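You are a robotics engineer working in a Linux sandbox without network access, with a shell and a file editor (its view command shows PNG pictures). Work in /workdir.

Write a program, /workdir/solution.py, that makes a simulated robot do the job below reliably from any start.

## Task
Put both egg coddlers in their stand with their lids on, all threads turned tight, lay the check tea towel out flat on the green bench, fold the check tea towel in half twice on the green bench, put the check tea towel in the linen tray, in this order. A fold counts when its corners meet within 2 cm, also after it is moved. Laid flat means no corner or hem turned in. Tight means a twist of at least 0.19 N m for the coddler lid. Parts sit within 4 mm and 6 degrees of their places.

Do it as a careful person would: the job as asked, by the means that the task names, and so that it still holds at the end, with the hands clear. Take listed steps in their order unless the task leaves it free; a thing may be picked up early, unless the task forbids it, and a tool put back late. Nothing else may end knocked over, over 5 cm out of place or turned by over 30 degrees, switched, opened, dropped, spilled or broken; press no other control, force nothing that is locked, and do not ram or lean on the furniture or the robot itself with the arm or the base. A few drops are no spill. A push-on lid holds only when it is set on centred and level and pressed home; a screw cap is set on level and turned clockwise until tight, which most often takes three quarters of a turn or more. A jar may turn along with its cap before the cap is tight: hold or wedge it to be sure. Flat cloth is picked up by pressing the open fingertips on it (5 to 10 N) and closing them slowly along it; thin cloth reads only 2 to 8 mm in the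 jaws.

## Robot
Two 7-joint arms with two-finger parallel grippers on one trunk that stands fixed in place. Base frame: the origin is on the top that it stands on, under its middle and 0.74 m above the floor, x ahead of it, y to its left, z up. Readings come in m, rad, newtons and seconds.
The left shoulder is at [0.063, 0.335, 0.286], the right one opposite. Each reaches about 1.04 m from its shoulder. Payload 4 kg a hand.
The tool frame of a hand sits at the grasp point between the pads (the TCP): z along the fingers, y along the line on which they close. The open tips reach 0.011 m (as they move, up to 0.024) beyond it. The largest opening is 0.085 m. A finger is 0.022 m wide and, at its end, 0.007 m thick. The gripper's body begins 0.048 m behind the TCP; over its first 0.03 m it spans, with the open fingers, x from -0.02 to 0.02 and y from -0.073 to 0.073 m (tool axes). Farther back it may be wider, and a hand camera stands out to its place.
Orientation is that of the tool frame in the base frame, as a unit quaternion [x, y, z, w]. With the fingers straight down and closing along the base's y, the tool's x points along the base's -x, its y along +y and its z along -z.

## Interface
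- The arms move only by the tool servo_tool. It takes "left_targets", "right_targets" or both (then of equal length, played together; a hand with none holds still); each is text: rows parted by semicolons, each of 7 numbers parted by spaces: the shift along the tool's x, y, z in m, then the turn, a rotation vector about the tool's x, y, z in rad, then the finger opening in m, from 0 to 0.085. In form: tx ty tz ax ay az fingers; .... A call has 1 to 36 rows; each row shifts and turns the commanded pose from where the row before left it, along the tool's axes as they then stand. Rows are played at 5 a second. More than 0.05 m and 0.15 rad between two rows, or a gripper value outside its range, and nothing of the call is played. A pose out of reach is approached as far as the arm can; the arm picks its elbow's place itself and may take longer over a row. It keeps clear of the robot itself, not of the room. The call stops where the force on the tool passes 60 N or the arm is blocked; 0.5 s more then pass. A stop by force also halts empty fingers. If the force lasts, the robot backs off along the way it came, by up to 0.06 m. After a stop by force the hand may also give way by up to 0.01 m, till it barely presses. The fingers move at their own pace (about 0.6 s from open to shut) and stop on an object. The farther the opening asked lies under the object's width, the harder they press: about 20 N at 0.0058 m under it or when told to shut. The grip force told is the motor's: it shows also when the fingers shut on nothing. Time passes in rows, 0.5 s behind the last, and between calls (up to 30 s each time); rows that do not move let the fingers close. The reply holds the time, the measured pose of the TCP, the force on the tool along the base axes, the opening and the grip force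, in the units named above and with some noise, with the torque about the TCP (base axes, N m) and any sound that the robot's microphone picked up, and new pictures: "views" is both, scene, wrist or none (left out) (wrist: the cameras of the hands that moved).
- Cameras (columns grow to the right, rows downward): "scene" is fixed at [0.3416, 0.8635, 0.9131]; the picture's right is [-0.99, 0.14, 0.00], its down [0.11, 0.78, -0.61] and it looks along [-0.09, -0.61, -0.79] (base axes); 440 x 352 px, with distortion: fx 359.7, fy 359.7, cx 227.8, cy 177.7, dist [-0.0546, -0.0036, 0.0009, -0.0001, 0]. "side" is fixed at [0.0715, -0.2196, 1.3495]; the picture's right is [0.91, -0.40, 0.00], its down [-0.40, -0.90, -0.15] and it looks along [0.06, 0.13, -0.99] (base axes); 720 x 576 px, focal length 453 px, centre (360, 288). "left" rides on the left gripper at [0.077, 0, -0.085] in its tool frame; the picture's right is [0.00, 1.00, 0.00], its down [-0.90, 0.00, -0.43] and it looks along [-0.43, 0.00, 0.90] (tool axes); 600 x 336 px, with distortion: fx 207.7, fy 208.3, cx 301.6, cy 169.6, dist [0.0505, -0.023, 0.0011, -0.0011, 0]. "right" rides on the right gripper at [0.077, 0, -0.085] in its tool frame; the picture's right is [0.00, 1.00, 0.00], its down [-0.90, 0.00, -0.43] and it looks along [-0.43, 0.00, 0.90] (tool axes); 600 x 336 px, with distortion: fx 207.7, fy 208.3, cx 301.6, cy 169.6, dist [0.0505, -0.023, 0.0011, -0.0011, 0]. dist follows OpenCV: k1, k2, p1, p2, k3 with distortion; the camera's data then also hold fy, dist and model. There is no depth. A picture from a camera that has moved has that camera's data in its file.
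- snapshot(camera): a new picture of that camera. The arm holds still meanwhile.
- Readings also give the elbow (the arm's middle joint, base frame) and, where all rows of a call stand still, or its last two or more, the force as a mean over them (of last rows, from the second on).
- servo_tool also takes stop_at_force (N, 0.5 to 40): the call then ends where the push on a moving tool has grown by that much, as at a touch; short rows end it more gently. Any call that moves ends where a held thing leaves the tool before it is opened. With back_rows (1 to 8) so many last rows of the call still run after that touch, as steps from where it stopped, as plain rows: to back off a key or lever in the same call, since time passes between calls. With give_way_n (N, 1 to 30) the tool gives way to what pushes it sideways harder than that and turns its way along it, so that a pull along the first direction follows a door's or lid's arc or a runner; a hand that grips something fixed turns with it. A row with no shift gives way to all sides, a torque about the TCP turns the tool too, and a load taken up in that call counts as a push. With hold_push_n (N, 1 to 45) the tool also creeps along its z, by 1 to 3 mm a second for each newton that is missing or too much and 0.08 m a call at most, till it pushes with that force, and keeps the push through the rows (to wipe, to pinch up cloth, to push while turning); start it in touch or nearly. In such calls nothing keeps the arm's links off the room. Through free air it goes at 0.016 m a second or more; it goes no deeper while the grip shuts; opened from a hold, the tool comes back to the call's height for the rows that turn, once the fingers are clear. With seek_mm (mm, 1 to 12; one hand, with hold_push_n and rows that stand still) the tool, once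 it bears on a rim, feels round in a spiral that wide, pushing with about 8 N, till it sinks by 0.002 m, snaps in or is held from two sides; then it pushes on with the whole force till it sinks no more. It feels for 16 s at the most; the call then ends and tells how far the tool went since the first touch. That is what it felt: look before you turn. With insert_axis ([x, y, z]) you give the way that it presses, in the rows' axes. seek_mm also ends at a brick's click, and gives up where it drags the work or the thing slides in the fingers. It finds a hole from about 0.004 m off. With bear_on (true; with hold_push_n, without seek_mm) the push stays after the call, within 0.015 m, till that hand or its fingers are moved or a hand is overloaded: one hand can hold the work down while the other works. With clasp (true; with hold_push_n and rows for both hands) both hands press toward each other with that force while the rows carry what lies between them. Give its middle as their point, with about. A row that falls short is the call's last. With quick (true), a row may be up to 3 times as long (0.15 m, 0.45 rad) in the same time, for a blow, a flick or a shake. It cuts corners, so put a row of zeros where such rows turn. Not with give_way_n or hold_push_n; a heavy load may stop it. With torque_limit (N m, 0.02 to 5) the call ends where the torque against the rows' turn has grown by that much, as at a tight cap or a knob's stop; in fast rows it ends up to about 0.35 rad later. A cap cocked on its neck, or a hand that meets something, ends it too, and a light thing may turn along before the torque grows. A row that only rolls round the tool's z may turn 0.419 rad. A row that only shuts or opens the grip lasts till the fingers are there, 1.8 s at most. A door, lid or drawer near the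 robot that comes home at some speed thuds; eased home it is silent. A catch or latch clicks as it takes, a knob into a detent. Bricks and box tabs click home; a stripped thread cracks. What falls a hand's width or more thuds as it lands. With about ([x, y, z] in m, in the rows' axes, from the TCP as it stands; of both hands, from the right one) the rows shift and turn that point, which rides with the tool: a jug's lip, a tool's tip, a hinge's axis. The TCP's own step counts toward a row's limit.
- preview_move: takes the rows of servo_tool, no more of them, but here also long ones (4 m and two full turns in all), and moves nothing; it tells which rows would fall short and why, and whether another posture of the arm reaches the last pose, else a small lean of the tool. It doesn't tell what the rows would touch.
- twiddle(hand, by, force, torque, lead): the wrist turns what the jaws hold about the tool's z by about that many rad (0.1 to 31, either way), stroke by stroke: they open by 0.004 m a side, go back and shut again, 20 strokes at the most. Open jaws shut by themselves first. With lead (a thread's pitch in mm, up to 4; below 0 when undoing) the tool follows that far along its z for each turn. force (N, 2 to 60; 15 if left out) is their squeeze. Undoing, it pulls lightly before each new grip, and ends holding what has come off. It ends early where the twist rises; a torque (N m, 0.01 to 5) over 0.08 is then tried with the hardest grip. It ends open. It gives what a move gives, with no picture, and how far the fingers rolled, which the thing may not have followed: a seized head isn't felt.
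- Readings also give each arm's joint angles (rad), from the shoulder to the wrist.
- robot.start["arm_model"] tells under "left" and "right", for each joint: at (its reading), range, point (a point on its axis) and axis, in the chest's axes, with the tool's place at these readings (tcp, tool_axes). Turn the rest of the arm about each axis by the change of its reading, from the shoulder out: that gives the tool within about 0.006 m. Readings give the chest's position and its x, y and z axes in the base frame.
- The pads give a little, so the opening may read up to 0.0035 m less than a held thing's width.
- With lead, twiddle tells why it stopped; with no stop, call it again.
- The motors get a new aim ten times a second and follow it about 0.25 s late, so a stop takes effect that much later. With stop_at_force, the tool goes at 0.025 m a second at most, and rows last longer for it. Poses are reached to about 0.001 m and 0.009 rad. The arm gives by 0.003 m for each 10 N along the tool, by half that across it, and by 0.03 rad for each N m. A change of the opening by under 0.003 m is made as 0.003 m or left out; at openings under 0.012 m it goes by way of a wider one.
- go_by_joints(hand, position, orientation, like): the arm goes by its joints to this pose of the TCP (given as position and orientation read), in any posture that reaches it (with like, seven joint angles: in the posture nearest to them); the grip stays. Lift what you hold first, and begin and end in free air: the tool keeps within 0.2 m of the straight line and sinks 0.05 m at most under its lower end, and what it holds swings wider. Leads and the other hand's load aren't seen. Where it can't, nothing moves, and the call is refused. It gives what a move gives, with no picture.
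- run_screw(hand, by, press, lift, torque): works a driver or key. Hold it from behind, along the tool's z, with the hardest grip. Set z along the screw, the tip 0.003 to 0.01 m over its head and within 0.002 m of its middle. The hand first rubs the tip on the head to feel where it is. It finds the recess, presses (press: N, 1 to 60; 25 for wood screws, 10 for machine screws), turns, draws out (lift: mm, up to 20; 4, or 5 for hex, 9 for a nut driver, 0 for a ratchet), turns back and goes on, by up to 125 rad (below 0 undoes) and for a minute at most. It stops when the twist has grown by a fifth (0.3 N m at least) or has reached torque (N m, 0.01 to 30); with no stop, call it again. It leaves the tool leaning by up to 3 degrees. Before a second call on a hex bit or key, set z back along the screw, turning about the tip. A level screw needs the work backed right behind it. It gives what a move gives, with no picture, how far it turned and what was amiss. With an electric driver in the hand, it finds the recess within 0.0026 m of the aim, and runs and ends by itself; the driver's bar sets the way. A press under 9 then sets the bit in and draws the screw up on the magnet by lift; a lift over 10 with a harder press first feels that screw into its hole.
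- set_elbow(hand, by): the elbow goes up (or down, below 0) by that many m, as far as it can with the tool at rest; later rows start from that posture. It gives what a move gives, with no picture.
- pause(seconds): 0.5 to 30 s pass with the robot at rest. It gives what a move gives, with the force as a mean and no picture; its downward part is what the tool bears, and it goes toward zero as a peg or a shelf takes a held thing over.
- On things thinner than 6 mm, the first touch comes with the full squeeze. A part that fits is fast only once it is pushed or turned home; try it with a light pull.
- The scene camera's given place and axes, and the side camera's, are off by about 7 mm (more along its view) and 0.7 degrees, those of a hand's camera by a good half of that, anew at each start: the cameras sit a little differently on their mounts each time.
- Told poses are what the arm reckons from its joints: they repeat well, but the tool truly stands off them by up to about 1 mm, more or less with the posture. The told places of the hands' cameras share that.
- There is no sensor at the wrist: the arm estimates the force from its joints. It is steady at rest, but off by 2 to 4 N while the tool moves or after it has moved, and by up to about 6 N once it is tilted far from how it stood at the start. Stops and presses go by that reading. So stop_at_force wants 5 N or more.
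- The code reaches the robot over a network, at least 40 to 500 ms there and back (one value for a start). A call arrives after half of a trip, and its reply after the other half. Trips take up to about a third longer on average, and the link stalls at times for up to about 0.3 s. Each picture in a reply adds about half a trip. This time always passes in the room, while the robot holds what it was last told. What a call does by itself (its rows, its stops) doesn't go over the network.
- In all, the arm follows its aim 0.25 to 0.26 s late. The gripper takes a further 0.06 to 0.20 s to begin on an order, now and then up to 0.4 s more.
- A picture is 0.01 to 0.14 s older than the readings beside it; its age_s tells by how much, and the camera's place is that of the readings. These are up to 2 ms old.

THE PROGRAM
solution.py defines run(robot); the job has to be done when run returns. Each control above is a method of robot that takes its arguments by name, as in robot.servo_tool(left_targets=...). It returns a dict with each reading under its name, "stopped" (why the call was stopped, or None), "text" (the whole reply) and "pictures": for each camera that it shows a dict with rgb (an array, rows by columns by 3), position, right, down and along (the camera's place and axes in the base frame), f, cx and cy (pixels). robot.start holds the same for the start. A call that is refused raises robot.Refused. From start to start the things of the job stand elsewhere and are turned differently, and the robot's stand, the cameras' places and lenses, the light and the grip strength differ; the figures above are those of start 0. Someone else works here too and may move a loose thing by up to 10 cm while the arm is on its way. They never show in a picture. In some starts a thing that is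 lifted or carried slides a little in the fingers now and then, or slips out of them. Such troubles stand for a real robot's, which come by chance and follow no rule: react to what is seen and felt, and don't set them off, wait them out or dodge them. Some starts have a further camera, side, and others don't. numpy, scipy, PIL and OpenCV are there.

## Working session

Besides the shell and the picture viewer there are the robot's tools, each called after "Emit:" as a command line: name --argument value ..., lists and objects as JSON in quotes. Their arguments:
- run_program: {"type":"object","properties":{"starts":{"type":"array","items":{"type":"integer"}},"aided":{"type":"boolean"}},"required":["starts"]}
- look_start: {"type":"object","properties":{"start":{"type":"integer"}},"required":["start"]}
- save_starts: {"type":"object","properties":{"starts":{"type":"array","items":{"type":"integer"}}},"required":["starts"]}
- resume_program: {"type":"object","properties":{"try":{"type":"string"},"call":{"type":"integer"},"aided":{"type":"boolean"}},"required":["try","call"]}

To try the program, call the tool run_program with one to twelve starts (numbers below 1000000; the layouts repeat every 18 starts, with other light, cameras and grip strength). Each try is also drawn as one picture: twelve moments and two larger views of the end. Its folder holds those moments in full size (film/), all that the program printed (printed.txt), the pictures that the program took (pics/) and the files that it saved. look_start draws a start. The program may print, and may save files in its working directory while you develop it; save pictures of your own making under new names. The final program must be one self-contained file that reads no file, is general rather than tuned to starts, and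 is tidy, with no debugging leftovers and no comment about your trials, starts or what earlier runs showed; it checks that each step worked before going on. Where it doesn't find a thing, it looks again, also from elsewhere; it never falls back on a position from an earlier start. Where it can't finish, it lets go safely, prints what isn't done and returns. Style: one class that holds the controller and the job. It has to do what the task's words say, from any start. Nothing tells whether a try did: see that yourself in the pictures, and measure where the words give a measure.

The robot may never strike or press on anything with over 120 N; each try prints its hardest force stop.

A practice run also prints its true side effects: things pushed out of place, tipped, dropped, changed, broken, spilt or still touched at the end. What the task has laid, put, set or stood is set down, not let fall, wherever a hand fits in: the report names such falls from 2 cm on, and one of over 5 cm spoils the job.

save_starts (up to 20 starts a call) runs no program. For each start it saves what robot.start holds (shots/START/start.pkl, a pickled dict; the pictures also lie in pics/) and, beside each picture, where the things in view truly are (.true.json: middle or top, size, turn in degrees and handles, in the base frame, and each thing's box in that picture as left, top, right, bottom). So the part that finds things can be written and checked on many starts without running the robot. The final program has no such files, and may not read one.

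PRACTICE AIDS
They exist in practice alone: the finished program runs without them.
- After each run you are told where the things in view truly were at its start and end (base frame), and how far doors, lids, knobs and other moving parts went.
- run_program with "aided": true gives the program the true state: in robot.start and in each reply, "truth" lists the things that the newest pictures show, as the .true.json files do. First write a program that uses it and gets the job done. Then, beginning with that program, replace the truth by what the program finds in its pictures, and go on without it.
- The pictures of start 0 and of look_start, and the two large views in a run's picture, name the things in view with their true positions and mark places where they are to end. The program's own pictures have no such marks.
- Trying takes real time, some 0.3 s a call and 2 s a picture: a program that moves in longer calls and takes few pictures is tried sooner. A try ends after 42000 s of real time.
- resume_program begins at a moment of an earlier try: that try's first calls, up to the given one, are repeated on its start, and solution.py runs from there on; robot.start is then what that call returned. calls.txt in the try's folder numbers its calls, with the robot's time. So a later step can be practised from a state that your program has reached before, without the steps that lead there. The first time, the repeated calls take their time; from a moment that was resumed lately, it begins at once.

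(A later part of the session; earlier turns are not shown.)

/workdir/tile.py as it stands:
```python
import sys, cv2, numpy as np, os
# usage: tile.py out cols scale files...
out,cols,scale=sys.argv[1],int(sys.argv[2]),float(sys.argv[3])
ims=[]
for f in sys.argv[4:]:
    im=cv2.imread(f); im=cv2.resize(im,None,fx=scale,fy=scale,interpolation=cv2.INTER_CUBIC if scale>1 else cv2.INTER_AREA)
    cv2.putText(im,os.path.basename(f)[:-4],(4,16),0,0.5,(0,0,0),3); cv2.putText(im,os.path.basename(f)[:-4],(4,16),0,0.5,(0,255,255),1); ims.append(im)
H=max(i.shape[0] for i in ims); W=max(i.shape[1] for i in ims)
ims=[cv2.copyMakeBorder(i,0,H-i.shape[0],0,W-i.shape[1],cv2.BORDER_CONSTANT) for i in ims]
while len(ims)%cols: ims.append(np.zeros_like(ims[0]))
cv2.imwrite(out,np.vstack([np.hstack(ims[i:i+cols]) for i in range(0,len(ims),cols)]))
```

```bash
cd /workdir && cat src/00_head.py src/10_motion.py
```

```text
"""Close two egg coddlers and stand them in their stand; spread, fold and stow a tea towel.

A pose is the vector (x, y, z, yaw, tilt): the fingers always close along a level line, the hand
camera sits on the side that yaw points to, and a positive tilt leans the fingers toward that side.
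"""
import cv2
import numpy as np
from scipy import ndimage, optimize
from scipy.spatial.transform import Rotation

HANDS = ("left", "right")
OPEN = 0.085
TO_WRIST = 0.31
SHOULDER = 0.286
MAST = ((0.0, 0.0, 0.025, 2.0), (0.0, 0.0, 0.055, 0.12))   # upright cylinders: x, y, radius, top

BENCH_DEPTH = 0.68
CELL = 0.004                        # grain of the maps of the bench
SURVEY = (((0.32, 0.14, 0.33, -1.57, 0.2), (0.4, 0.3, 0.33, 0, 0.15), (0.3, 0.3, 0.33, 1.57, 0.3),
           (0.24, 0.54, 0.33, 1.57, 0.15)),
          ((0.12, 0.62, 0.25, 1.57, 0), (0.42, 0.5, 0.25, 0, 0.1), (0.42, 0.1, 0.25, 0, 0.1)),
          ((0.3, 0.5, 0.22, 0.8, -0.1), (0.28, 0.12, 0.22, -0.8, -0.1), (0.36, -0.12, 0.3, -1.57, 0.3)))

WELL, WELL_FLOOR = 0.036, 0.012     # a well's distance from the stand's middle, and its floor
LID_RESTS = 0.0525                  # height of a lid's lower edge while it rests loose on a jar
SEATED = 0.0897                     # the TCP is below this while it presses on a lid that is home
FEEL = 0.001 * np.array([(0, 0), (3, 0), (-3, 0), (0, 3), (0, -3), (6, 0), (-6, 0), (9, 0), (-9, 0)])
SWEEP = 5.4                         # turn of one screwing stroke
BULK = {"jar": [(0.027, 0.058)], "lid": [(0.029, 0.013), (0.012, 0.035)],
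        "coddler": [(0.029, 0.063), (0.012, 0.085)]}                      # radius and top
GRIPS = {"jar": (0.053, 0.028), "lid": (0.0236, 0.0155), "coddler": (0.0236, 0.065)}   # width, height of tips

LONG, SHORT = 0.42, 0.315           # the towel's sides
PINCH = 0.035                       # opening from which cloth is pinched


def wrap(angle):
    return (angle + np.pi) % (2 * np.pi) - np.pi


def heading(angle):
    return np.stack([np.cos(angle), np.sin(angle)], -1)


def bearing(vector):
    return np.arctan2(vector[..., 1], vector[..., 0])


def norm(vector):
    return np.linalg.norm(vector, axis=-1)


def tool_axes(pose):
    """The tool's x, y and z as the columns of a matrix, for one pose or an array of them."""
    c, s = np.cos(pose[..., 3]), np.sin(pose[..., 3])
    ct, st = np.cos(pose[..., 4]), np.sin(pose[..., 4])
    columns = ((ct * c, ct * s, st), (s, -c, 0 * c), (st * c, st * s, -ct))
    return np.stack([np.stack(column, -1) for column in columns], -1)


def leftward(vector):
    return vector[..., ::-1] * [-1, 1]


def raised(pose, by):
    return pose + np.array([0, 0, by, 0, 0])


def at_height(pose, z):
    pose = np.array(pose, float)
    pose[..., 2] = z
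    return pose


def blend(start, end, steps):
    """Evenly spaced states after start, up to end, along the last axis but one."""
    share = np.linspace(0, 1, steps + 1)[1:, None]
    return start[..., None, :] + share * (end - start)[..., None, :]


def tip_reach(gap):
    """How far the fingertips stand beyond the TCP at this opening."""
    return np.interp(gap, [0, 0.035, 0.058, OPEN], [0.027, 0.0255, 0.021, 0.012])


def hand_balls(gap):
    """Balls (x, y, z, radius) in the tool frame that cover the hand; the first two are the tips."""
    tip, half = tip_reach(gap), gap / 2
    pairs = [(0, half + 0.002, tip - 0.008, 0.008), (0, half + 0.005, tip - 0.026, 0.012),
             (0, half + 0.012, -0.035, 0.017), (0, max(half + 0.01, 0.04), -0.065, 0.021),
             (0, 0.015, -0.115, 0.04), (0.085, 0.033, -0.097, 0.022)]
    middle = [(0.08, 0, -0.097, 0.022), (0, 0, -0.07, 0.022)]
    middle += [(0, 0, -back, 0.047) for back in (0.16, 0.21, 0.26, TO_WRIST)]
    return np.array([(x, side * y, z, r) for x, y, z, r in pairs for side in (1, -1)] + middle)


def cylinder_gap(balls, cylinders):
    """Distances between balls (..., 4) and upright cylinders (n, 4), as (..., n)."""
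    across = norm(balls[..., None, :2] - cylinders[:, :2]) - cylinders[:, 2]
    above = balls[..., None, 2] - cylinders[:, 3]
    outside = np.hypot(np.maximum(across, 0), np.maximum(above, 0))
    return outside + np.minimum(np.maximum(across, above), 0) - balls[..., None, 3]


def grid(x0, x1, y0, y1, cell):
    """Places on the bench as a picture: rows run along x and columns along y."""
    return np.stack(np.meshgrid(np.arange(x0, x1, cell), np.arange(y0, y1, cell), indexing="ij"), -1)


def sample(image, pixels):
    return cv2.remap(image, pixels, None, cv2.INTER_LINEAR)


def largest(mask, weights=1):
    """The connected part of a mask that holds the most weight."""
    labels, count = ndimage.label(mask)
    sums = ndimage.sum_labels(mask * weights, labels, np.arange(count + 1))
    return (labels == np.argmax(sums)) & mask


def summit(values):
    """Row and column of the highest value, to a fraction, and that value (0 if it lies on the edge)."""
    row, column = np.unravel_index(np.argmax(values), values.shape)
    if not (0 < row < values.shape[0] - 1 and 0 < column < values.shape[1] - 1):
        return np.array([row, column], float), 0.0
    lines = np.array([values[row - 1:row + 2, column], values[row, column - 1:column + 2]])
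    return [row, column] + lines @ (-0.5, 0, 0.5) / (lines @ (-1, 2, -1) + 1e-9), values[row, column]


def body(*rings, core=(0, 0)):
    """Points of a convex body: level rings (radius, height), drawn out round a core of these half sizes."""
    out = heading((np.arange(32) + 0.5) * np.pi / 16)
    return np.vstack([np.c_[radius * out + np.sign(out) * core, np.full(32, z)] for radius, z in rings])


SHAPES = {"jar": body((0.0268, 0.02), (0.0268, 0.046), (0.0244, 0.0562)),
          "lid": body((0.028, 0.011), (0.0095, 0.0335)),
          "coddler": body((0.0268, 0.02), (0.0268, 0.046), (0.028, 0.061), (0.0095, 0.0835)),
          "stand": body((0.0305, 0.001), (0.0305, 0.0105), core=(0.0405, 0.005)),
          "tray": body((0.013, 0.001), (0.013, 0.027), core=(0.126, 0.095))}
LOOKS = {"jar": ("grey", 0.046), "lid": ("grey", 0.011), "coddler": ("grey", 0.058),
         "stand": ("brown", 0.01), "tray": ("tan", 0.025)}   # the layer that shows a thing, height of its outline


class Job:
    """The controller of the two arms, and the job that they do."""

    def __init__(self, robot):
        self.robot = robot
        self.now = dict(robot.start)
        self.grip = {hand: OPEN for hand in HANDS}
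        chest = np.array(self.now["chest position"])
        self.arms = {}
        for hand in HANDS:
            arm = {key: np.array(value, float) for key, value in robot.start["arm_model"][hand].items()}
            arm["point"] += chest
            arm["tcp"] += chest
            arm["axis"] /= norm(arm["axis"])[:, None]
            arm["tool_axes"] = Rotation.from_matrix(arm["tool_axes"].T).as_matrix()
            self.arms[hand] = arm
        self.base = {hand: self.arms[hand]["point"][0, :2] for hand in HANDS}
        self.mount = {hand: np.zeros(6) for hand in HANDS}
        self.bench = {"back": -0.1}
        self.things, self.settled, self.cloth, self.overview = [], [], np.zeros((0, 2)), []
        self.taken = None

    # ------------------------------------------------------------------ readings and rows

    def call(self, control, **arguments):
        reply = getattr(self.robot, control)(**arguments)
        self.now.update(reply)
        return reply

    def pose(self, hand):
        axes = Rotation.from_quat(self.now[hand + "_orientation"]).as_matrix()
        yaw = np.arctan2(axes[0, 1], -axes[1, 1])
        return np.r_[self.now[hand + "_position"], yaw, np.arctan2(axes[:2, 2] @ heading(yaw), -axes[2, 2])]

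    def gap(self, hand):
        return self.now[hand + "_finger_gap"]

    def play(self, paths, grips=None, **options):
        """Play one row for each pose of the hands' paths. Returns why it stopped, or None."""
        texts = {}
        for hand, path in paths.items():
            places = np.vstack([self.now[hand + "_position"], path[:, :3]])
            turns = Rotation.concatenate([Rotation.from_quat(self.now[hand + "_orientation"]),
                                          Rotation.from_matrix(tool_axes(path))])
            back = turns[:-1].inv()
            openings = np.broadcast_to((grips or {}).get(hand, self.grip[hand]), len(path))
            rows = np.c_[back.apply(np.diff(places, axis=0)), (back * turns[1:]).as_rotvec(), openings]
            texts[hand] = [" ".join(f"{value:.5f}" for value in row) for row in rows]
            self.grip[hand] = float(openings[-1])
        for first in range(0, len(path), 36):
            targets = {hand + "_targets": "; ".join(rows[first:first + 36]) for hand, rows in texts.items()}
            stopped = self.call("servo_tool", **targets, **options)["stopped"]
            if stopped:
                return stopped
        return None

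    def roll(self, hand, turns, grips, **options):
        """Rows that stay in place and only roll about the fingers or work them."""
        turns, grips = np.broadcast_arrays(turns, grips)
        self.grip[hand] = float(grips[-1])
        rows = "; ".join(f"0 0 0 0 0 {turn:.4f} {grip:.4f}" for turn, grip in zip(turns, grips))
        return self.call("servo_tool", **{hand + "_targets": rows}, **options)["stopped"]

    def fingers(self, hand, opening):
        self.roll(hand, [0], opening)
        return self.gap(hand)

    def paced(self, corners, step=0.042, ease=False):
        """Rows along the lines through the hands' corners, all hands keeping time."""
        lines = {}
        for hand, way in corners.items():
            lines[hand] = np.vstack([self.pose(hand), way])
            lines[hand][0, 3] = lines[hand][1, 3] - wrap(lines[hand][1, 3] - lines[hand][0, 3])
        moves = np.stack([np.diff(line, axis=0) for line in lines.values()])
        effort = np.maximum(norm(moves[..., :3]) / step, norm(moves[..., 3:]) / 0.135).max(0)
        clock = np.r_[0, np.cumsum(effort + 1e-6)]
        share = np.linspace(0, 1, int(clock[-1] * (1.5 if ease else 1)) + 2)[1:]
        ticks = clock[-1] * (share ** 2 * (3 - 2 * share) if ease else share)
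        return {hand: np.stack([np.interp(ticks, clock, column) for column in line.T], -1)
                for hand, line in lines.items()}

    def move(self, hand, way, grip=None, step=0.042, **options):
        """Go in straight lines through one pose or several. Returns why it stopped, or None."""
        return self.play(self.paced({hand: way}, step), None if grip is None else {hand: grip}, **options)

    def go(self, hand, way, **options):
        """A move through free air, which has to arrive."""
        stopped = self.move(hand, way, **options)
        if stopped or norm(self.pose(hand)[:3] - np.atleast_2d(way)[-1, :3]) > 0.012:
            raise RuntimeError(f"the {hand} hand did not arrive: {stopped or 'out of reach'}")

    # ------------------------------------------------------------------ planning

    def chain(self, hand, angles):
        """Joint points, joint axes, TCP and tool axes for a batch of joint angles."""
        arm = self.arms[hand]
        turn, shift = np.tile(np.eye(3), (len(angles), 1, 1)), np.zeros((len(angles), 3))
        points, axes = [], []
        for point, axis, angle in zip(arm["point"], arm["axis"], (angles - arm["at"]).T):
            points.append(turn @ point + shift)
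            axes.append(turn @ axis)
            turn = turn @ Rotation.from_rotvec(angle[:, None] * axis).as_matrix()
            shift = points[-1] - turn @ point
        return np.stack(points, 1), np.stack(axes, 1), turn @ arm["tcp"] + shift, turn @ arm["tool_axes"]

    def arm_balls(self, hand, angles, gap):
        """Balls that cover the hand, then the forearm, then the upper arm, in the base frame."""
        points, _, tcp, axes = self.chain(hand, angles)
        local = hand_balls(gap)
        centres = np.concatenate([tcp[:, None] + local[:, :3] @ axes.transpose(0, 2, 1),
                                  blend(points[:, 5], points[:, 3], 4), blend(points[:, 3], points[:, 1], 5)], 1)
        radii = np.r_[local[:, 3], [0.05] * 9]
        return np.concatenate([centres, np.broadcast_to(radii[:, None], centres.shape[:2] + (1,))], -1)

    def follow(self, hand, paths, angles=None):
        """Joint angles along a batch of paths, as the servo would find them, and what they miss by."""
        angles = np.broadcast_to(self.now[hand + "_joint angles"] if angles is None else angles, (len(paths), 7))
        course, misses, limits = [], [], self.arms[hand]["range"]
        for poses in paths.transpose(1, 0, 2):
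            for _ in range(3):
                points, axes, tcp, turned = self.chain(hand, angles)
                twist = Rotation.from_matrix(tool_axes(poses) @ turned.transpose(0, 2, 1)).as_rotvec()
                error = np.c_[poses[:, :3] - tcp, twist]
                slopes = np.concatenate([np.cross(axes, tcp[:, None] - points), axes], -1)
                square = slopes.transpose(0, 2, 1) @ slopes + 1e-4 * np.eye(6)
                ease = np.clip(angles, limits[:, 0] + 0.25, limits[:, 1] - 0.25) - angles
                rest = error[..., None] - slopes.transpose(0, 2, 1) @ ease[..., None]
                angles = angles + np.clip(ease + (slopes @ np.linalg.solve(square, rest))[..., 0], -0.4, 0.4)
            course.append(angles)
            misses.append(norm(error[:, :3]))
        return np.stack(course, 1), np.stack(misses, 1)

    def slack(self, hand, paths, gap=None, skip=(), angles=None, beside=None):
        """For each path, the least room (m) that it leaves to joint limits, the robot and the things.

        beside holds the joint angles of the other arm along the paths, if that moves too.
        """
        course, misses = self.follow(hand, paths, angles)
        limits = self.arms[hand]["range"]
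        rooms = [0.12 * np.minimum(course - limits[:, 0], limits[:, 1] - course).min(-1),
                 0.12 * (course[..., 3] - 0.35), 0.05 - 10 * misses]
        balls = self.arm_balls(hand, course.reshape(-1, 7), self.grip[hand] if gap is None else gap)
        balls = balls.reshape(course.shape[:2] + (-1, 4))
        other = HANDS[hand == "left"]
        fixed = np.array(MAST + ((*self.base[other], 0.05, 0.35),))
        rooms.append(cylinder_gap(balls, fixed).min((-1, -2)) - 0.012)
        rooms.append(cylinder_gap(balls[:, :, :-7], np.array([(*self.base[hand], 0.05, 0.35)])).min((-1, -2)) - 0.012)
        rooms.append((balls[..., 0] - balls[..., 3]).min(-1) - self.bench["back"] - 0.01)
        rooms.append((balls[:, :, 2:, 2] - balls[:, :, 2:, 3]).min(-1) + 0.01)
        things = [cylinder for thing in self.things if not any(thing is one for one in skip)
                  for cylinder in self.cylinders(thing)]
        if things:
            rooms.append(2 * cylinder_gap(balls, np.array(things)).min((-1, -2)))
        if beside is None:
            theirs = self.arm_balls(other, np.array([self.now[other + "_joint angles"]]), self.grip[other])[0]
        else:
            theirs = self.arm_balls(other, beside.reshape(-1, 7), gap).reshape(course.shape[:2] + (1, -1, 4))
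        apart = norm(balls[..., None, :3] - theirs[..., :3]) - balls[..., None, 3] - theirs[..., 3]
        rooms = np.array(rooms + [apart.min((-1, -2)) - 0.012])
        if angles is None:      # a tight spot that the arm is in already must not keep it from leaving
            rooms -= np.minimum(rooms[..., :1] - 0.01, 0) * np.linspace(1, 0, rooms.shape[-1])
        return np.min(rooms, axis=(0, 2))

    def routes(self, hand, start, goals, over):
        """Paths from start to the goals: up to the height over, round the arm's base, and down."""
        start, goals = np.broadcast_arrays(start, goals)
        ends = []
        for pose in (start, goals):
            away = pose[..., :2] - self.base[hand]
            ends.append(np.stack([norm(away), bearing(away), np.maximum(pose[..., 2], over),
                                  wrap(pose[..., 3] - bearing(away)), pose[..., 4]], -1))
        polar = np.concatenate([ends[0][..., None, :], blend(*ends, 14)], -2)
        arc = np.concatenate([self.base[hand] + polar[..., :1] * heading(polar[..., 1]), polar[..., 2:]], -1)
        arc[..., 3] += polar[..., 1]
        first, last = arc[..., 0, :], arc[..., -1, :]
        return np.concatenate([blend(at_height(first, start[..., 2]), first, 3), arc[..., 1:, :],
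                               blend(last, at_height(last, goals[..., 2]), 5)], -2)

    def pick_route(self, hand, goals, over, gap=None, skip=(), merit=0.0):
        """The best of the routes to several goals that would all do, or None if none is free."""
        start = self.pose(hand)
        paths = self.routes(hand, start, goals, over)
        room = self.slack(hand, paths, gap, skip)
        turning = norm(paths[:, -1, 3:] - paths[:, 0, 3:])
        best = np.argmax(np.minimum(room, 0.03) + np.where(room > 0, merit - 0.002 * turning, -1))
        return paths[best] if room[best] > 0 else None

    def elbow_up(self, hand, pose):
        """Joint angles that reach a pose with the elbow up."""
        azimuth, sense = bearing(pose[:2] - self.base[hand]), np.sign(self.arms[hand]["axis"][0, 2])
        seed = [sense * azimuth, 0.4, 0, 1.8, 0, 1.0, sense * wrap(pose[3] - azimuth)]
        return self.follow(hand, np.tile(pose, (1, 4, 1)), np.array(seed))[0][0, -1]

    def rest(self, hand):
        return np.r_[self.base[hand] + [0.32, 0], 0.33, 0, 0.15]

    def unwind(self, hand, pose):
        """Go by the joints to a pose in free air, into the posture with the elbow up."""
        self.call("go_by_joints", hand=hand, position=pose[:3].tolist(), like=self.elbow_up(hand, pose).tolist(),
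                  orientation=Rotation.from_matrix(tool_axes(pose)).as_quat().tolist())

    def lift_elbow(self, hand, slump=0.01):
        """Bring an elbow that has swung sideways, and so sunk by more than slump, back up."""
        points = self.chain(hand, np.array([self.now[hand + "_joint angles"]]))[0][0]
        line = (points[5] - points[1]) / norm(points[5] - points[1])
        out = points[3] - points[1] - line * (line @ (points[3] - points[1]))
        missing = norm(out) * norm(line[:2]) - out[2]
        if missing > slump:
            self.call("set_elbow", hand=hand, by=float(missing))

    def planned(self, hand, plan):
        """The path that plan() gives from here or, failing that, from a fresh posture."""
        self.lift_elbow(hand, 0.07)
        path = plan()
        if path is None:
            here = self.pose(hand)
            away = here[:2] - self.base[hand]
            fresh = np.r_[self.base[hand] + away * max(1, 0.32 / norm(away)), max(here[2], 0.22), bearing(away), 0]
            self.move(hand, self.routes(hand, here, fresh, 0.22))
            self.unwind(hand, fresh)
            path = plan()
        return path

    def travel(self, hand, goals, grip=None, over=0.2, needed=True):
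        """Take the empty hand through the air to one of these poses, the earlier ones preferred."""
        goals = np.atleast_2d(goals)
        if norm(self.pose(hand)[:3] - goals[0, :3]) < 0.005 and abs(wrap(self.pose(hand)[3] - goals[0, 3])) < 0.05:
            return True
        path = self.planned(hand, lambda: self.pick_route(hand, goals, over, grip, merit=-0.003 * np.arange(len(goals))))
        if path is not None:
            self.go(hand, path, grip=grip)
        elif needed:
            raise RuntimeError(f"the {hand} hand finds no free way")
        return path is not None

    def park(self, hand):
        side = np.sign(self.base[hand][1])
        self.travel(hand, self.rest(hand) + [0, side * 0.05, 0, 0, 0], grip=OPEN)
        self.lift_elbow(hand)
```

```bash
cd /workdir && cat src/40_towel.py dev/x6.py dev/x8.py dev/xc.py dev/devbase.py
```

```text
    # ------------------------------------------------------------------ handling cloth

    def lean(self, hand, paths):
        """The paths, tilted as little as it takes to keep the wrist within easy reach."""
        tilts = np.linspace(-0.6, 0.6, 25)
        back = TO_WRIST * np.sin(tilts)[:, None] * heading(paths[..., 3:4])
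        out = norm(paths[..., None, :2] - back - self.base[hand])
        reach = np.hypot(out, paths[..., 2:3] + TO_WRIST * np.cos(tilts) - SHOULDER)
        strain = np.maximum(0.25 - out, 0) + np.maximum(reach - 0.7, 0) + 0.08 * abs(tilts)
        paths[..., 4] = ndimage.uniform_filter1d(tilts[np.argmin(strain, -1)], 3, mode="nearest")
        return paths

    def plan_pair(self, places, closings, stations, splay=None):
        """Paths on which the hands carry two pinches (left, right) through stations, or None.

        A station is (x, y, z, turn, apart) of the middle between the hands; at turn 0 they are abreast.
        On the way to the first one the hands swivel till each faces splay toward the other.
        """
        line = places[0] - places[1]
        first = np.r_[np.mean(places, 0), tip_reach(PINCH), wrap(bearing(line) - np.pi / 2), norm(line)]
        corners = np.vstack([first, raised(first, 0.06), stations])
        states = np.vstack([first, blend(corners[:-1], corners[1:], 4).reshape(-1, 5)])
        share = np.clip(np.arange(len(states)) / 4 - 1, 0, 1)
        paths, courses = {}, {}
        for hand, side, closing, flips in zip(HANDS, (1, -1), closings, ((0, 0, 1, 1), (0, 1, 0, 1))):
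            swivel = wrap(closing + np.pi * (np.array(flips) + 0.5) - first[3])[:, None]
            if splay is not None:
                swivel = swivel + share * (wrap(2 * (-side * splay - swivel)) / 2)
            path = np.zeros((4, len(states), 5))
            path[..., :2] = states[:, :2] + side * states[:, 4:] / 2 * heading(states[:, 3] + np.pi / 2)
            path[..., 2], path[..., 3] = states[:, 2], states[:, 3] + swivel
            paths[hand] = self.lean(hand, path)
            courses[hand] = self.follow(hand, path, np.array([self.elbow_up(hand, way[0]) for way in path]))[0]
        room = np.min([self.slack(hand, paths[hand], 0.02, angles=courses[hand][:, 0], beside=courses[other])
                       for hand, other in (HANDS, HANDS[::-1])], axis=0)
        twist = sum(abs(course[..., 6]).max(1) for course in courses.values())
        best = np.argmax(np.minimum(room, 0.015) - 0.001 * twist * (room > 0.008))
        self.note("room %s twist %s" % (room, twist))
        return {hand: paths[hand][best] for hand in HANDS} if room[best] > 0 else None

    def together(self, ways, step=0.035, **options):
        """Move the hands through their poses in step with each other, starting and ending gently."""
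        return self.play(self.paced(ways, step, ease=True), **options)

    def work_fingers(self, hands, openings, shifts=None, **options):
        """Rows that work the fingers, and shift each tool by a given amount in all."""
        targets = {}
        for hand in hands:
            shift = np.zeros(3) if shifts is None else tool_axes(self.pose(hand)).T @ shifts[hand]
            shares = -np.diff(openings, prepend=openings[0]) / max(np.ptp(openings), 1e-6)
            targets[hand + "_targets"] = "; ".join("%.5f %.5f %.5f 0 0 0 %.4f" % (*share * shift, opening)
                                                   for share, opening in zip(shares, openings))
            self.grip[hand] = float(openings[-1])
        self.call("servo_tool", **targets, **options)

    def pinch(self, poses, width=PINCH, push=11, thick=0.0, shifts=None):
        """Press the open tips on the cloth and close them slowly along it. True if all hands have it."""
        for hand in sorted(poses, key=lambda hand: norm(poses[hand][:2] - self.base[hand])):
            self.travel(hand, raised(poses[hand], 0.06), grip=width, over=0.14)
            self.lift_elbow(hand, 0.03)
        self.together({hand: raised(pose, thick - 0.001) for hand, pose in poses.items()}, 0.025)
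        self.work_fingers(poses, np.r_[[width] * 4, np.linspace(width, 0, 7)[1:], 0, 0], shifts, hold_push_n=push)
        return all(self.gap(hand) > 0.001 for hand in poses)

    def release(self, hands, width=PINCH):
        self.work_fingers(hands, np.r_[np.linspace(0.005, width, 3), width])
        self.play(self.paced({hand: raised(self.pose(hand), 0.09) for hand in hands}, 0.02))

    def over_edge(self, length, apart, end):
        """Stations that let cloth of this length hang, then draw it in over the bench's front edge."""
        front, y = self.bench["front"], self.lane
        return np.array([(x, y, z, 0, apart) for x, z in (
            (front - 0.15, min(length + 0.05, 0.45)), (front + 0.06, min(length + 0.05, 0.28)), (front + 0.045, 0.1),
            (front - 0.02, 0.075), (end + 0.03, 0.055), (end, 0.047), (end, 0.033))])

class Experiment(Common):
    def note(s,tag,hand=None): log('   ',tag)
    def view(s,tag):
        s.together({h:np.array([at_height(s.pose(h),0.16),np.r_[s.bench['front']-0.16,s.lane+k*0.17,0.27,s.pose(h)[3]+wrap(-k*0.3-s.pose(h)[3]),0.2]]) for h,k in zip(HANDS,(1,-1))},0.042)
        s.work_fingers(HANDS,[OPEN]*3)
        for h in HANDS: s.lift_elbow(h,0.05); s.look(h,tag)
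        s.scene(tag)
    def back(s):
        for h in sorted(HANDS,key=lambda h:norm(s.pose(h)[:2]-s.base[h])):
            k=1 if h=='left' else -1
            s.travel(h,np.r_[s.bench['front']-0.18,k*0.25,0.25,-k*0.6,0.3],grip=OPEN)
    def op(s,tag,places,closings,stations,splay=None,opening=PINCH,draw=0.0,**k):
        paths=s.plan_pair(places,closings,stations,splay)
        u=places[0]-places[1]; u=np.r_[u/norm(u),0]
        ok=s.pinch({h:p[0] for h,p in paths.items()},shifts={'left':-draw*u,'right':draw*u},**k)
        log('  pinch',tag,k,s.gap('left'),s.gap('right'),[s.pose(h) for h in HANDS])
        if ok:
            for h,d in zip(HANDS,(-draw*u,draw*u)):
                paths[h][:5,:3]+=d; paths[h][5:9,:3]+=d*np.linspace(1,0,5)[1:,None]
            s.together({h:p[1:13] for h,p in paths.items()}); s.scene(tag+'_hang')
            s.together({h:p[13:] for h,p in paths.items()}); s.scene(tag+'_down')
        s.release(HANDS,opening); s.back()
        for h in HANDS: s.look(h,tag)
        s.scene(tag); return ok
    def corner_pair(s,l,r,n,d):
        u=(l-r)/norm(l-r); inward=np.array([n-u,n+u])/2**.5
        return np.array([l,r])+d*inward,bearing(inward)+np.pi/2
    def turn_round(s):
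        F=s.bench['front']; c=s.corners()[:,:2]; idx=sorted(np.argsort(-c[:,0])[:2],key=lambda i:-c[i,1]); l,r=c[idx]; H=norm(l-r)
        y=min(0.03,s.lane+0.11); x=F-0.17
        s.op('side',*s.corner_pair(l,r,leftward((l-r)/H),0.035),[(x,y-0.16,0.42,0.5,0.24),(x,y-0.12,0.27,1.15,0.24),(x,y-0.05,0.11,1.57,0.24),(x,y,0.05,1.57,0.24),(x,y,0.033,1.57,0.24)],draw=0.012)
        r,l=s.corners()[idx,:2]; L=LONG+SHORT-H
        s.op('flat',*s.corner_pair(l,r,-leftward((l-r)/norm(l-r)),0.035),s.over_edge(L,H-0.075,F-0.015-L+0.035),splay=0.6,draw=0.008)
    def fold(s,tag,ends,L,**k):
        ends=np.array(sorted(ends,key=lambda p:-p[1]-0.5*p[0])); u=ends[0]-ends[1]; H=norm(u); u/=H
        return s.op(tag,ends+0.022*np.array([-u,u]),[bearing(u)+np.pi/2]*2,s.over_edge(L,H-0.046,s.bench['front']-0.03-L),opening=0.02,**k)
    def folds(s):
        c=s.corners()[:,:2]; p,q=(c[1]+c[2])/2,(c[0]+c[3])/2
        s.fold('fold1',[p,q],0.21)
    def fold2(s,**k):
        c=s.corners()[:,:2]; p,q=sorted([(c[1]+c[2])/2,(c[0]+c[3])/2],key=lambda p:-p[1]); n=leftward((p-q)/norm(p-q)); m=(p+q)/2
        return s.fold('fold2',[m,m+0.205*n],0.16,thick=0.002,**k)
    def tray(s):
        c=s.corners()[:,:2].mean(0); F=s.bench['front']
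        edge=s.edge; p=np.r_[edge+[0.02,0],tip_reach(PINCH),-np.pi/2,0]
        s.park('left')
        ok=s.pinch({'right':p},thick=0.004); log('  pad pinch',s.gap('right'),s.pose('right'))
        t=s.find('tray')[0]; ty=t['yaw']-np.pi*round(t['yaw']/np.pi); w=heading(ty+np.pi/2)
        T=lambda y,z:np.r_[t['at']+y*w,z,ty,0]
        way=s.lean('right',np.array([raised(p,0.06),raised(p,0.2),T(0.2,0.21),T(0.14,0.12)]))
        s.together({'right':way}); s.scene('pad_hang')
        s.together({'right':s.lean('right',np.array([T(0.06,0.08),T(-0.04,0.065),T(-0.062,0.055),T(-0.062,0.042)]))}); s.scene('pad_down')
        s.release(['right'],0.025); s.travel('right',s.viewpoints(t['at'],0.22,0,0.3,0.0),grip=OPEN); s.look('right','tray'); s.scene('tray')
    def main(s):
        s.know(); s.lane=-0.03
        s.folds(); s.fold2()
        s.edge=np.array([s.corners()[:,0].mean()-0.155,s.lane]); s.tray()

class Experiment(Experiment):
    def trial(s,tag,kind,inset,w,push,roll=0.0,drive=0.0,tilt=0.0):
        c=s.corners()[:,:2]; P={}; rows={}; back={}
        s.k=getattr(s,'k',0)+1
        for h,k in zip(HANDS,(1,-1)):
            y=s.lane+k*(0.07+0.04*(s.k%2))
            if kind=='along': p=np.r_[s.far-inset,y,tip_reach(w)+0.011*abs(tilt),0,tilt]; p[0]-=tip_reach(w)*np.sin(tilt)
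            else: p=np.r_[s.far+inset-w/2,y,tip_reach(w),k*np.pi/2,0]
            P[h]=p
        s.play(s.paced({h:raised(p,0.04) for h,p in P.items()}),{h:w for h in HANDS})
        s.together({h:raised(p,0.001) for h,p in P.items()},0.025)
        for h,k in zip(HANDS,(1,-1)):
            A=tool_axes(P[h]); out=A.T@[1,0,0]      # outward in tool axes
            turn=np.cross(out,[0,0,1])*roll          # outer finger goes deeper
            sh=-out*drive*w/2/6
            R=lambda t,r,g:'%.5f %.5f %.5f %.4f %.4f %.4f %.4f'%(*t,*r,g); Z=np.zeros(3)
            rows[h+'_targets']='; '.join([R(Z,turn,w)]+[R(Z,Z,w)]*5+[R(sh,Z,g) for g in np.linspace(w,0,7)[1:]]+[R(Z,Z,0)]*2); s.grip[h]=0.0
            back[h+'_targets']='; '.join([R(Z,Z,0.0)]*2+[R(-sh*1.5,Z,g) for g in np.linspace(0,w,5)[1:]]+[R(Z,Z,w)])
        s.call('servo_tool',**rows,hold_push_n=push); g0=[s.gap(h) for h in HANDS]; low={h:s.pose(h) for h in HANDS}
        s.together({h:raised(p,0.05) for h,p in low.items()},0.025)
        log(tag,kind,'inset',inset,'w',w,'push',push,'roll',roll,'drive',drive,'tilt',tilt,'GAP',g0,'LIFTED',[s.gap(h) for h in HANDS],'z',[round(p[2],4) for p in low.values()])
        s.scene(tag)
        s.together({h:raised(p,0.001) for h,p in low.items()},0.025)
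        s.call('servo_tool',**back,hold_push_n=8); s.grip={h:w for h in HANDS}
        s.play(s.paced({h:raised(s.pose(h),0.04) for h in HANDS}))
    def main(s):
        s.know(); s.lane=-0.03
        s.folds()
        def far():
            s.call('snapshot',camera='scene'); s.far=s.corners()[:,0].mean()-0.003
        for i,a in enumerate([('along',0.008,0.035,25),('along',0.008,0.06,11),('along',0.02,0.06,25),('along',0.0,0.045,40),('along',0.02,0.08,16)]): far(); s.trial('a%d'%i,*a)
        for i,a in enumerate([('plow',0.008,0.045,14,0.0,1.0),('plow',0.008,0.045,14,0.035,1.0),('plow',0.008,0.045,14,0.035,0.0),('plow',0.008,0.06,25,0.02,1.0),('plow',0.008,0.045,14,0.07,1.0),('plow',-0.01,0.045,14,0,0)]): far(); s.trial('p%d'%i,*a)

import random
class Common(DevJob):
    def __init__(s,robot):
        robot.start.setdefault('arm_model',MODEL); robot.start.setdefault('chest position',CHEST)
        DevJob.__init__(s,robot)
        for h in HANDS: s.grip[h]=0.0 if s.gap(h)<0.012 else min(s.gap(h),OPEN)
    def towel(s): return s.true('check tea towel')[0]
    def corners(s): return np.array(s.towel()['own_corners'])
    def scene(s,tag):
        r=s.call('snapshot',camera='scene'); s.nsc=getattr(s,'nsc',0)+1
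        cv2.imwrite('sc%02d_%s.png'%(s.nsc,tag),r['pictures']['scene']['rgb'][:,:,::-1])
        t=s.towel(); c=s.corners()
        log('[%d] %.0fs'%(s.ncall,s.now['time_s']),tag,str(np.round(1000*c).astype(int).tolist()).replace(', ',','),'sides',np.int32(1000*norm(c-np.roll(c,-1,0))),'open',t.get('lies_open'),'top',t.get('top_z'),'gaps',s.gap('left'),s.gap('right'))
    def know(s):
        s.scene('start'); b=s.true('green bench')[0]['top']; s.bench=dict(back=b[0]-.34,front=b[0]+.34,right=b[1]-.59,left=b[1]+.59)
        K={'egg coddler':'jar','coddler lid':'lid','coddler stand':'stand','dry tray':'tray'}
        s.things=[dict(kind=K[t['name']],at=np.array((t.get('centre') or t['top'])[:2]),z=0.0,yaw=np.radians(t['yaw']+90)) for t in s.truth if t['name'] in K]
    def together(s,ways,step=0.03,**o):
        stopped=s.play(s.paced(ways,step,ease=True),**o)
        if stopped:
            log('  TROUBLE',s.gap('left'),s.gap('right'))
            s.play(s.paced({h:np.atleast_2d(w)[-1:] for h,w in ways.items()},step,ease=True))

# ======================= DEV =======================
import builtins, pickle, traceback
np.set_printoptions(precision=4, suppress=True, linewidth=200)
_log=open('log.txt','w')
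def log(*a): builtins.print(*a,file=_log,flush=True)
def print(*a): log('PRINT',*a); builtins.print(*[str(x)[:90] for x in a])
class DevJob(Job):
    def __init__(s,robot):
        s.truth=robot.start.get('truth'); s.npic=0; s.ncall=0
        Job.__init__(s,robot)
        s.layout=None
    def call(s,control,**a):
        r=Job.call(s,control,**a); s.ncall+=1
        if r.get('truth'):
            names={t['name'] for t in r['truth']}
            s.truth=r['truth']+[t for t in (s.truth or []) if t['name'] not in names]
        if r.get('stopped'): log('  [%d] stopped:'%s.ncall,r['stopped'][:110])
        return r
    def true(s,name): return [t for t in s.truth or [] if t['name']==name]
    def look(s,hand,tag=''):
        p=Job.look(s,hand); s.npic+=1
        q={k:v for k,v in p.items() if k in('rgb','position','right','down','along','f','fy','cx','cy','dist','hand','gap','angles','gaps')}
        q['truth']=s.truth; q['tag']=tag; q['pose']=s.pose(hand); q['call']=s.ncall
        pickle.dump(q,open('look%03d.pkl'%s.npic,'wb')); return p
    def note(s,tag,hand='left'):
        r=s.now; p=s.pose(hand); extra=''
        if s.truth and s.true('egg coddler'):
            a,b=[min(s.true(n),key=lambda t:norm(np.array(t['centre'][:2])-p[:2])) for n in('egg coddler','coddler lid')]
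            extra='jar %s %s lid %s tilt %s rel %d'%(a['centre'],a.get('tilt'),b['centre'],b.get('tilt'),(a['yaw']-b['yaw'])%360)
        log('[%d] %.0fs'%(s.ncall,r['time_s']),tag,p,'gap',r[hand+'_finger_gap'],r[hand+'_grip_force'],'F',r[hand+'_wrist_force'],'Mz',r[hand+'_moment'][2],extra)
    def errors(s,things):
        out=[]
        for t in things:
            n={'jar':'egg coddler','coddler':'egg coddler','lid':'coddler lid','stand':'coddler stand','tray':'dry tray'}[t['kind']]
            c=[np.array((u.get('centre') or u['top'])[:2]) for u in s.true(n)]
            if c: out.append('%s %s (%.2f)'%(t['kind'],np.round(1000*min((t['at']-x for x in c),key=norm),1),t.get('score',0)))
        return ' '.join(out)
    def locate(s,thing,picture,*a):
        try: Job.locate(s,thing,picture,*a)
        finally: log('  [%d] locate pic %d'%(s.ncall,s.npic),s.errors([dict(thing,score=s.fit(dict(thing),[picture]))]))
    def sort_out(s,pictures):
        Job.sort_out(s,pictures); log('[%d] survey'%s.ncall,s.bench,s.errors(s.things))
    def calibrate(s,pictures):
        Job.calibrate(s,pictures); log('calibrated',len(pictures),s.mount[pictures[0]['hand']]*1000)
    def main(s): pass
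def run(robot):
    job=Experiment(robot)
    try: job.main()
    except Exception: log(traceback.format_exc()); builtins.print('FAILED',traceback.format_exc()[-200:])
```

Emit:
resume_program --try "015_start87" --call 92 --aided true

```text
start 87: the program ran to its end; ended at 526 s after 115 calls; force stops 0; side effects: none; picture: runs/018_start87/film.png
truly, at the start (base frame, m): coddler stand middle [0.201, 0.205, 0.01], turned -16.0 degrees; egg coddler middle [0.208, 0.376, 0.029], turned -99.0 degrees; egg coddler middle [0.284, 0.479, 0.029], turned -91.0 degrees; coddler lid middle [0.332, 0.342, 0.018], turned -147.0 degrees; coddler lid middle [0.381, 0.459, 0.018], turned 8.0 degrees; check tea towel middle [0.324, -0.034, 0.02], its own corners [[0.315, 0.077, 0.012], [0.246, 0.032, 0.001], [0.254, -0.006, 0.001], [0.437, -0.108, 0.001]], 23% lying open; green bench top [0.235, 0.0, 0.0], turned 90.0 degrees; dry tray top [0.287, -0.413, 0.006], turned 97.0 degrees
truly, at the end (base frame, m): coddler stand middle [0.201, 0.205, 0.01], turned -16.0 degrees; egg coddler middle [0.208, 0.376, 0.029], turned -99.0 degrees; egg coddler middle [0.284, 0.479, 0.029], turned -91.0 degrees; coddler lid middle [0.332, 0.342, 0.018], turned -147.0 degrees; coddler lid middle [0.381, 0.459, 0.018], turned 8.0 degrees; check tea towel middle [0.536, -0.039, -0.004], its own corners [[0.594, -0.2, -0.026], [0.588, 0.101, -0.051], [0.601, 0.106, -0.067], [0.604, -0.185, -0.044]], 37% lying open; green bench top [0.235, 0.0, 0.0], turned 90.0 degrees; dry tray top [0.287, -0.413, 0.006], turned 97.0 degrees; linen tray middle [0.287, -0.413, 0.015], turned 97.0 degrees
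```

```bash
cd /workdir && cat runs/018_start87/log.txt | cut -c1-260; ls runs/018_start87
```

```text
[1] 248s start [[139,-181,9],[139,110,1],[560,138,1],[555,-174,19]] sides [291 421 312 416] open 0.93 top 0.019 gaps 0.0853 0.0853
    room [0.0234 0.0234 0.0234 0.0234] twist [3.3329 2.5097 4.3525 3.5293]
  pinch fold1 {} 0.0055 0.0025 [array([ 0.3499,  0.1008,  0.0257, -1.5793, -0.    ]), array([ 0.3476, -0.1555,  0.0257,  1.5623,  0.    ])]
[7] 270s fold1_hang [[623,-189,31],[621,124,28],[614,139,48],[649,-168,36]] sides [313  25 309  33] open 0.08 top 0.246 gaps 0.0025 0.0025
[9] 275s fold1_down [[527,-192,1],[532,125,1],[527,137,1],[527,-177,15]] sides [317  13 314  20] open 0.49 top 0.024 gaps 0.0025 0.0025
[16] 284s fold1 [[527,-192,1],[532,125,1],[527,137,1],[527,-177,16]] sides [317  13 314  21] open 0.5 top 0.026 gaps 0.0848 0.0853
a0 along inset 0.008 w 0.035 push 25 roll 0.0 drive 0.0 tilt 0.0 GAP [0.004, 0.0065] LIFTED [0.002, 0.0053] z [np.float64(0.0265), np.float64(0.0265)]
[22] 301s a0 [[537,-183,1],[541,115,7],[545,105,26],[513,-155,13]] sides [298  21 262  38] open 0.46 top 0.049 gaps 0.002 0.0053
a1 along inset 0.008 w 0.06 push 11 roll 0.0 drive 0.0 tilt 0.0 GAP [0.0067, 0.0107] LIFTED [0.0067, 0.0107] z [np.float64(0.0269), np.float64(0.0266)]
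[31] 326s a1 [[550,-166,1],[555,59,1],[566,49,1],[545,-112,5]] sides [225  14 162  54] open 0.43 top 0.066 gaps 0.0067 0.0107
a2 along inset 0.02 w 0.06 push 25 roll 0.0 drive 0.0 tilt 0.0 GAP [0.0067, 0.004] LIFTED [0.0045, 0.0032] z [np.float64(0.0269), np.float64(0.0261)]
[40] 346s a2 [[539,-133,23],[550,70,4],[568,80,37],[536,-128,79]] sides [204  38 214  56] open 0.41 top 0.079 gaps 0.0045 0.0032
a3 along inset 0.0 w 0.045 push 40 roll 0.0 drive 0.0 tilt 0.0 GAP [0.088, 0.0105] LIFTED [0.058, 0.0025] z [np.float64(-0.0138), np.float64(0.0263)]
[49] 388s a3 [[569,-154,1],[571,59,0],[583,71,9],[566,-137,12]] sides [213  19 208  20] open 0.43 top 0.045 gaps 0.058 0.0025
  [52] stopped: stopped in row 1 (left hand): the held thing left the tool; the commanded pose is now the measured one
a4 along inset 0.02 w 0.08 push 16 roll 0.0 drive 0.0 tilt 0.0 GAP [0.0107, 0.0088] LIFTED [0.0105, 0.0088] z [np.float64(0.0272), np.float64(0.0261)]
[58] 428s a4 [[564,-129,48],[572,69,51],[585,81,45],[569,-129,64]] sides [198  18 211  16] open 0.4 top 0.074 gaps 0.0105 0.0088
p0 plow inset 0.008 w 0.045 push 14 roll 0.0 drive 1.0 tilt 0.0 GAP [0.0045, 0.0045] LIFTED [0.0045, 0.0045] z [np.float64(0.026), np.float64(0.0261)]
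[67] 444s p0 [[574,-162,36],[554,72,44],[584,66,46],[580,-146,59]] sides [234  30 212  28] open 0.39 top 0.069 gaps 0.0045 0.0045
p1 plow inset 0.008 w 0.045 push 14 roll 0.035 drive 1.0 tilt 0.0 GAP [0.0032, 0.0085] LIFTED [0.0027, 0.0032] z [np.float64(0.0274), np.float64(0.0257)]
[76] 456s p1 [[566,-166,34],[541,78,42],[552,93,30],[564,-154,49]] sides [245  22 248  19] open 0.4 top 0.067 gaps 0.0027 0.0032
p2 plow inset 0.008 w 0.045 push 14 roll 0.035 drive 0.0 tilt 0.0 GAP [0.0085, 0.0105] LIFTED [0.0035, 0.0067] z [np.float64(0.0265), np.float64(0.0256)]
[85] 475s p2 [[587,-183,39],[561,89,45],[587,92,32],[597,-152,42]] sides [273  29 244  32] open 0.4 top 0.066 gaps 0.0035 0.0067
  [92] stopped: stopped in row 14 (left hand): the arm was blocked (hand on something outside); the commanded pose is now the 
p3 plow inset 0.008 w 0.06 push 25 roll 0.02 drive 1.0 tilt 0.0 GAP [0.044, 0.0333] LIFTED [0.0032, 0.004] z [np.float64(0.0103), np.float64(0.019)]
[94] 490s p3 [[589,-171,49],[562,73,53],[568,114,51],[585,-160,34]] sides [245  41 275  19] open 0.38 top 0.075 gaps 0.0032 0.004
p4 plow inset 0.008 w 0.045 push 14 roll 0.07 drive 1.0 tilt 0.0 GAP [0.002, 0.0027] LIFTED [0.002, 0.002] z [np.float64(0.0262), np.float64(0.0263)]
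[103] 503s p4 [[602,-188,-8],[589,65,14],[610,94,-3],[608,-159,-6]] sides [254  39 253  29] open 0.42 top 0.058 gaps 0.002 0.002
p5 plow inset -0.01 w 0.045 push 14 roll 0 drive 0 tilt 0.0 GAP [0.008, 0.0065] LIFTED [0.002, 0.0025] z [np.float64(0.0264), np.float64(0.0262)]
[112] 520s p5 [[585,-198,12],[587,95,-55],[599,115,-27],[603,-180,5]] sides [300  36 296  26] open 0.34 top 0.066 gaps 0.002 0.0025
calls.txt
film
film.png
log.txt
look001.pkl
look002.pkl
pics
printed.txt
sc01_start.png
sc02_fold1_hang.png
sc03_fold1_down.png
sc04_fold1.png
sc05_a0.png
sc06_a1.png
sc07_a2.png
sc08_a3.png
sc09_a4.png
sc10_p0.png
sc11_p1.png
sc12_p2.png
sc13_p3.png
sc14_p4.png
sc15_p5.png
solution.py
```

```bash
cd /workdir && python3 tile.py view/a.png 4 1.0 runs/018_start87/sc04*.png runs/018_start87/sc05*.png runs/018_start87/sc06*.png runs/018_start87/sc07*.png runs/018_start87/sc08*.png runs/018_start87/sc09*.png runs/018_start87/sc10*.png runs/018_start87/sc11*.png runs/018_start87/sc12*.png runs/018_start87/sc13*.png runs/018_start87/sc14*.png runs/018_start87/sc15*.png
```

```text
(no output)
```

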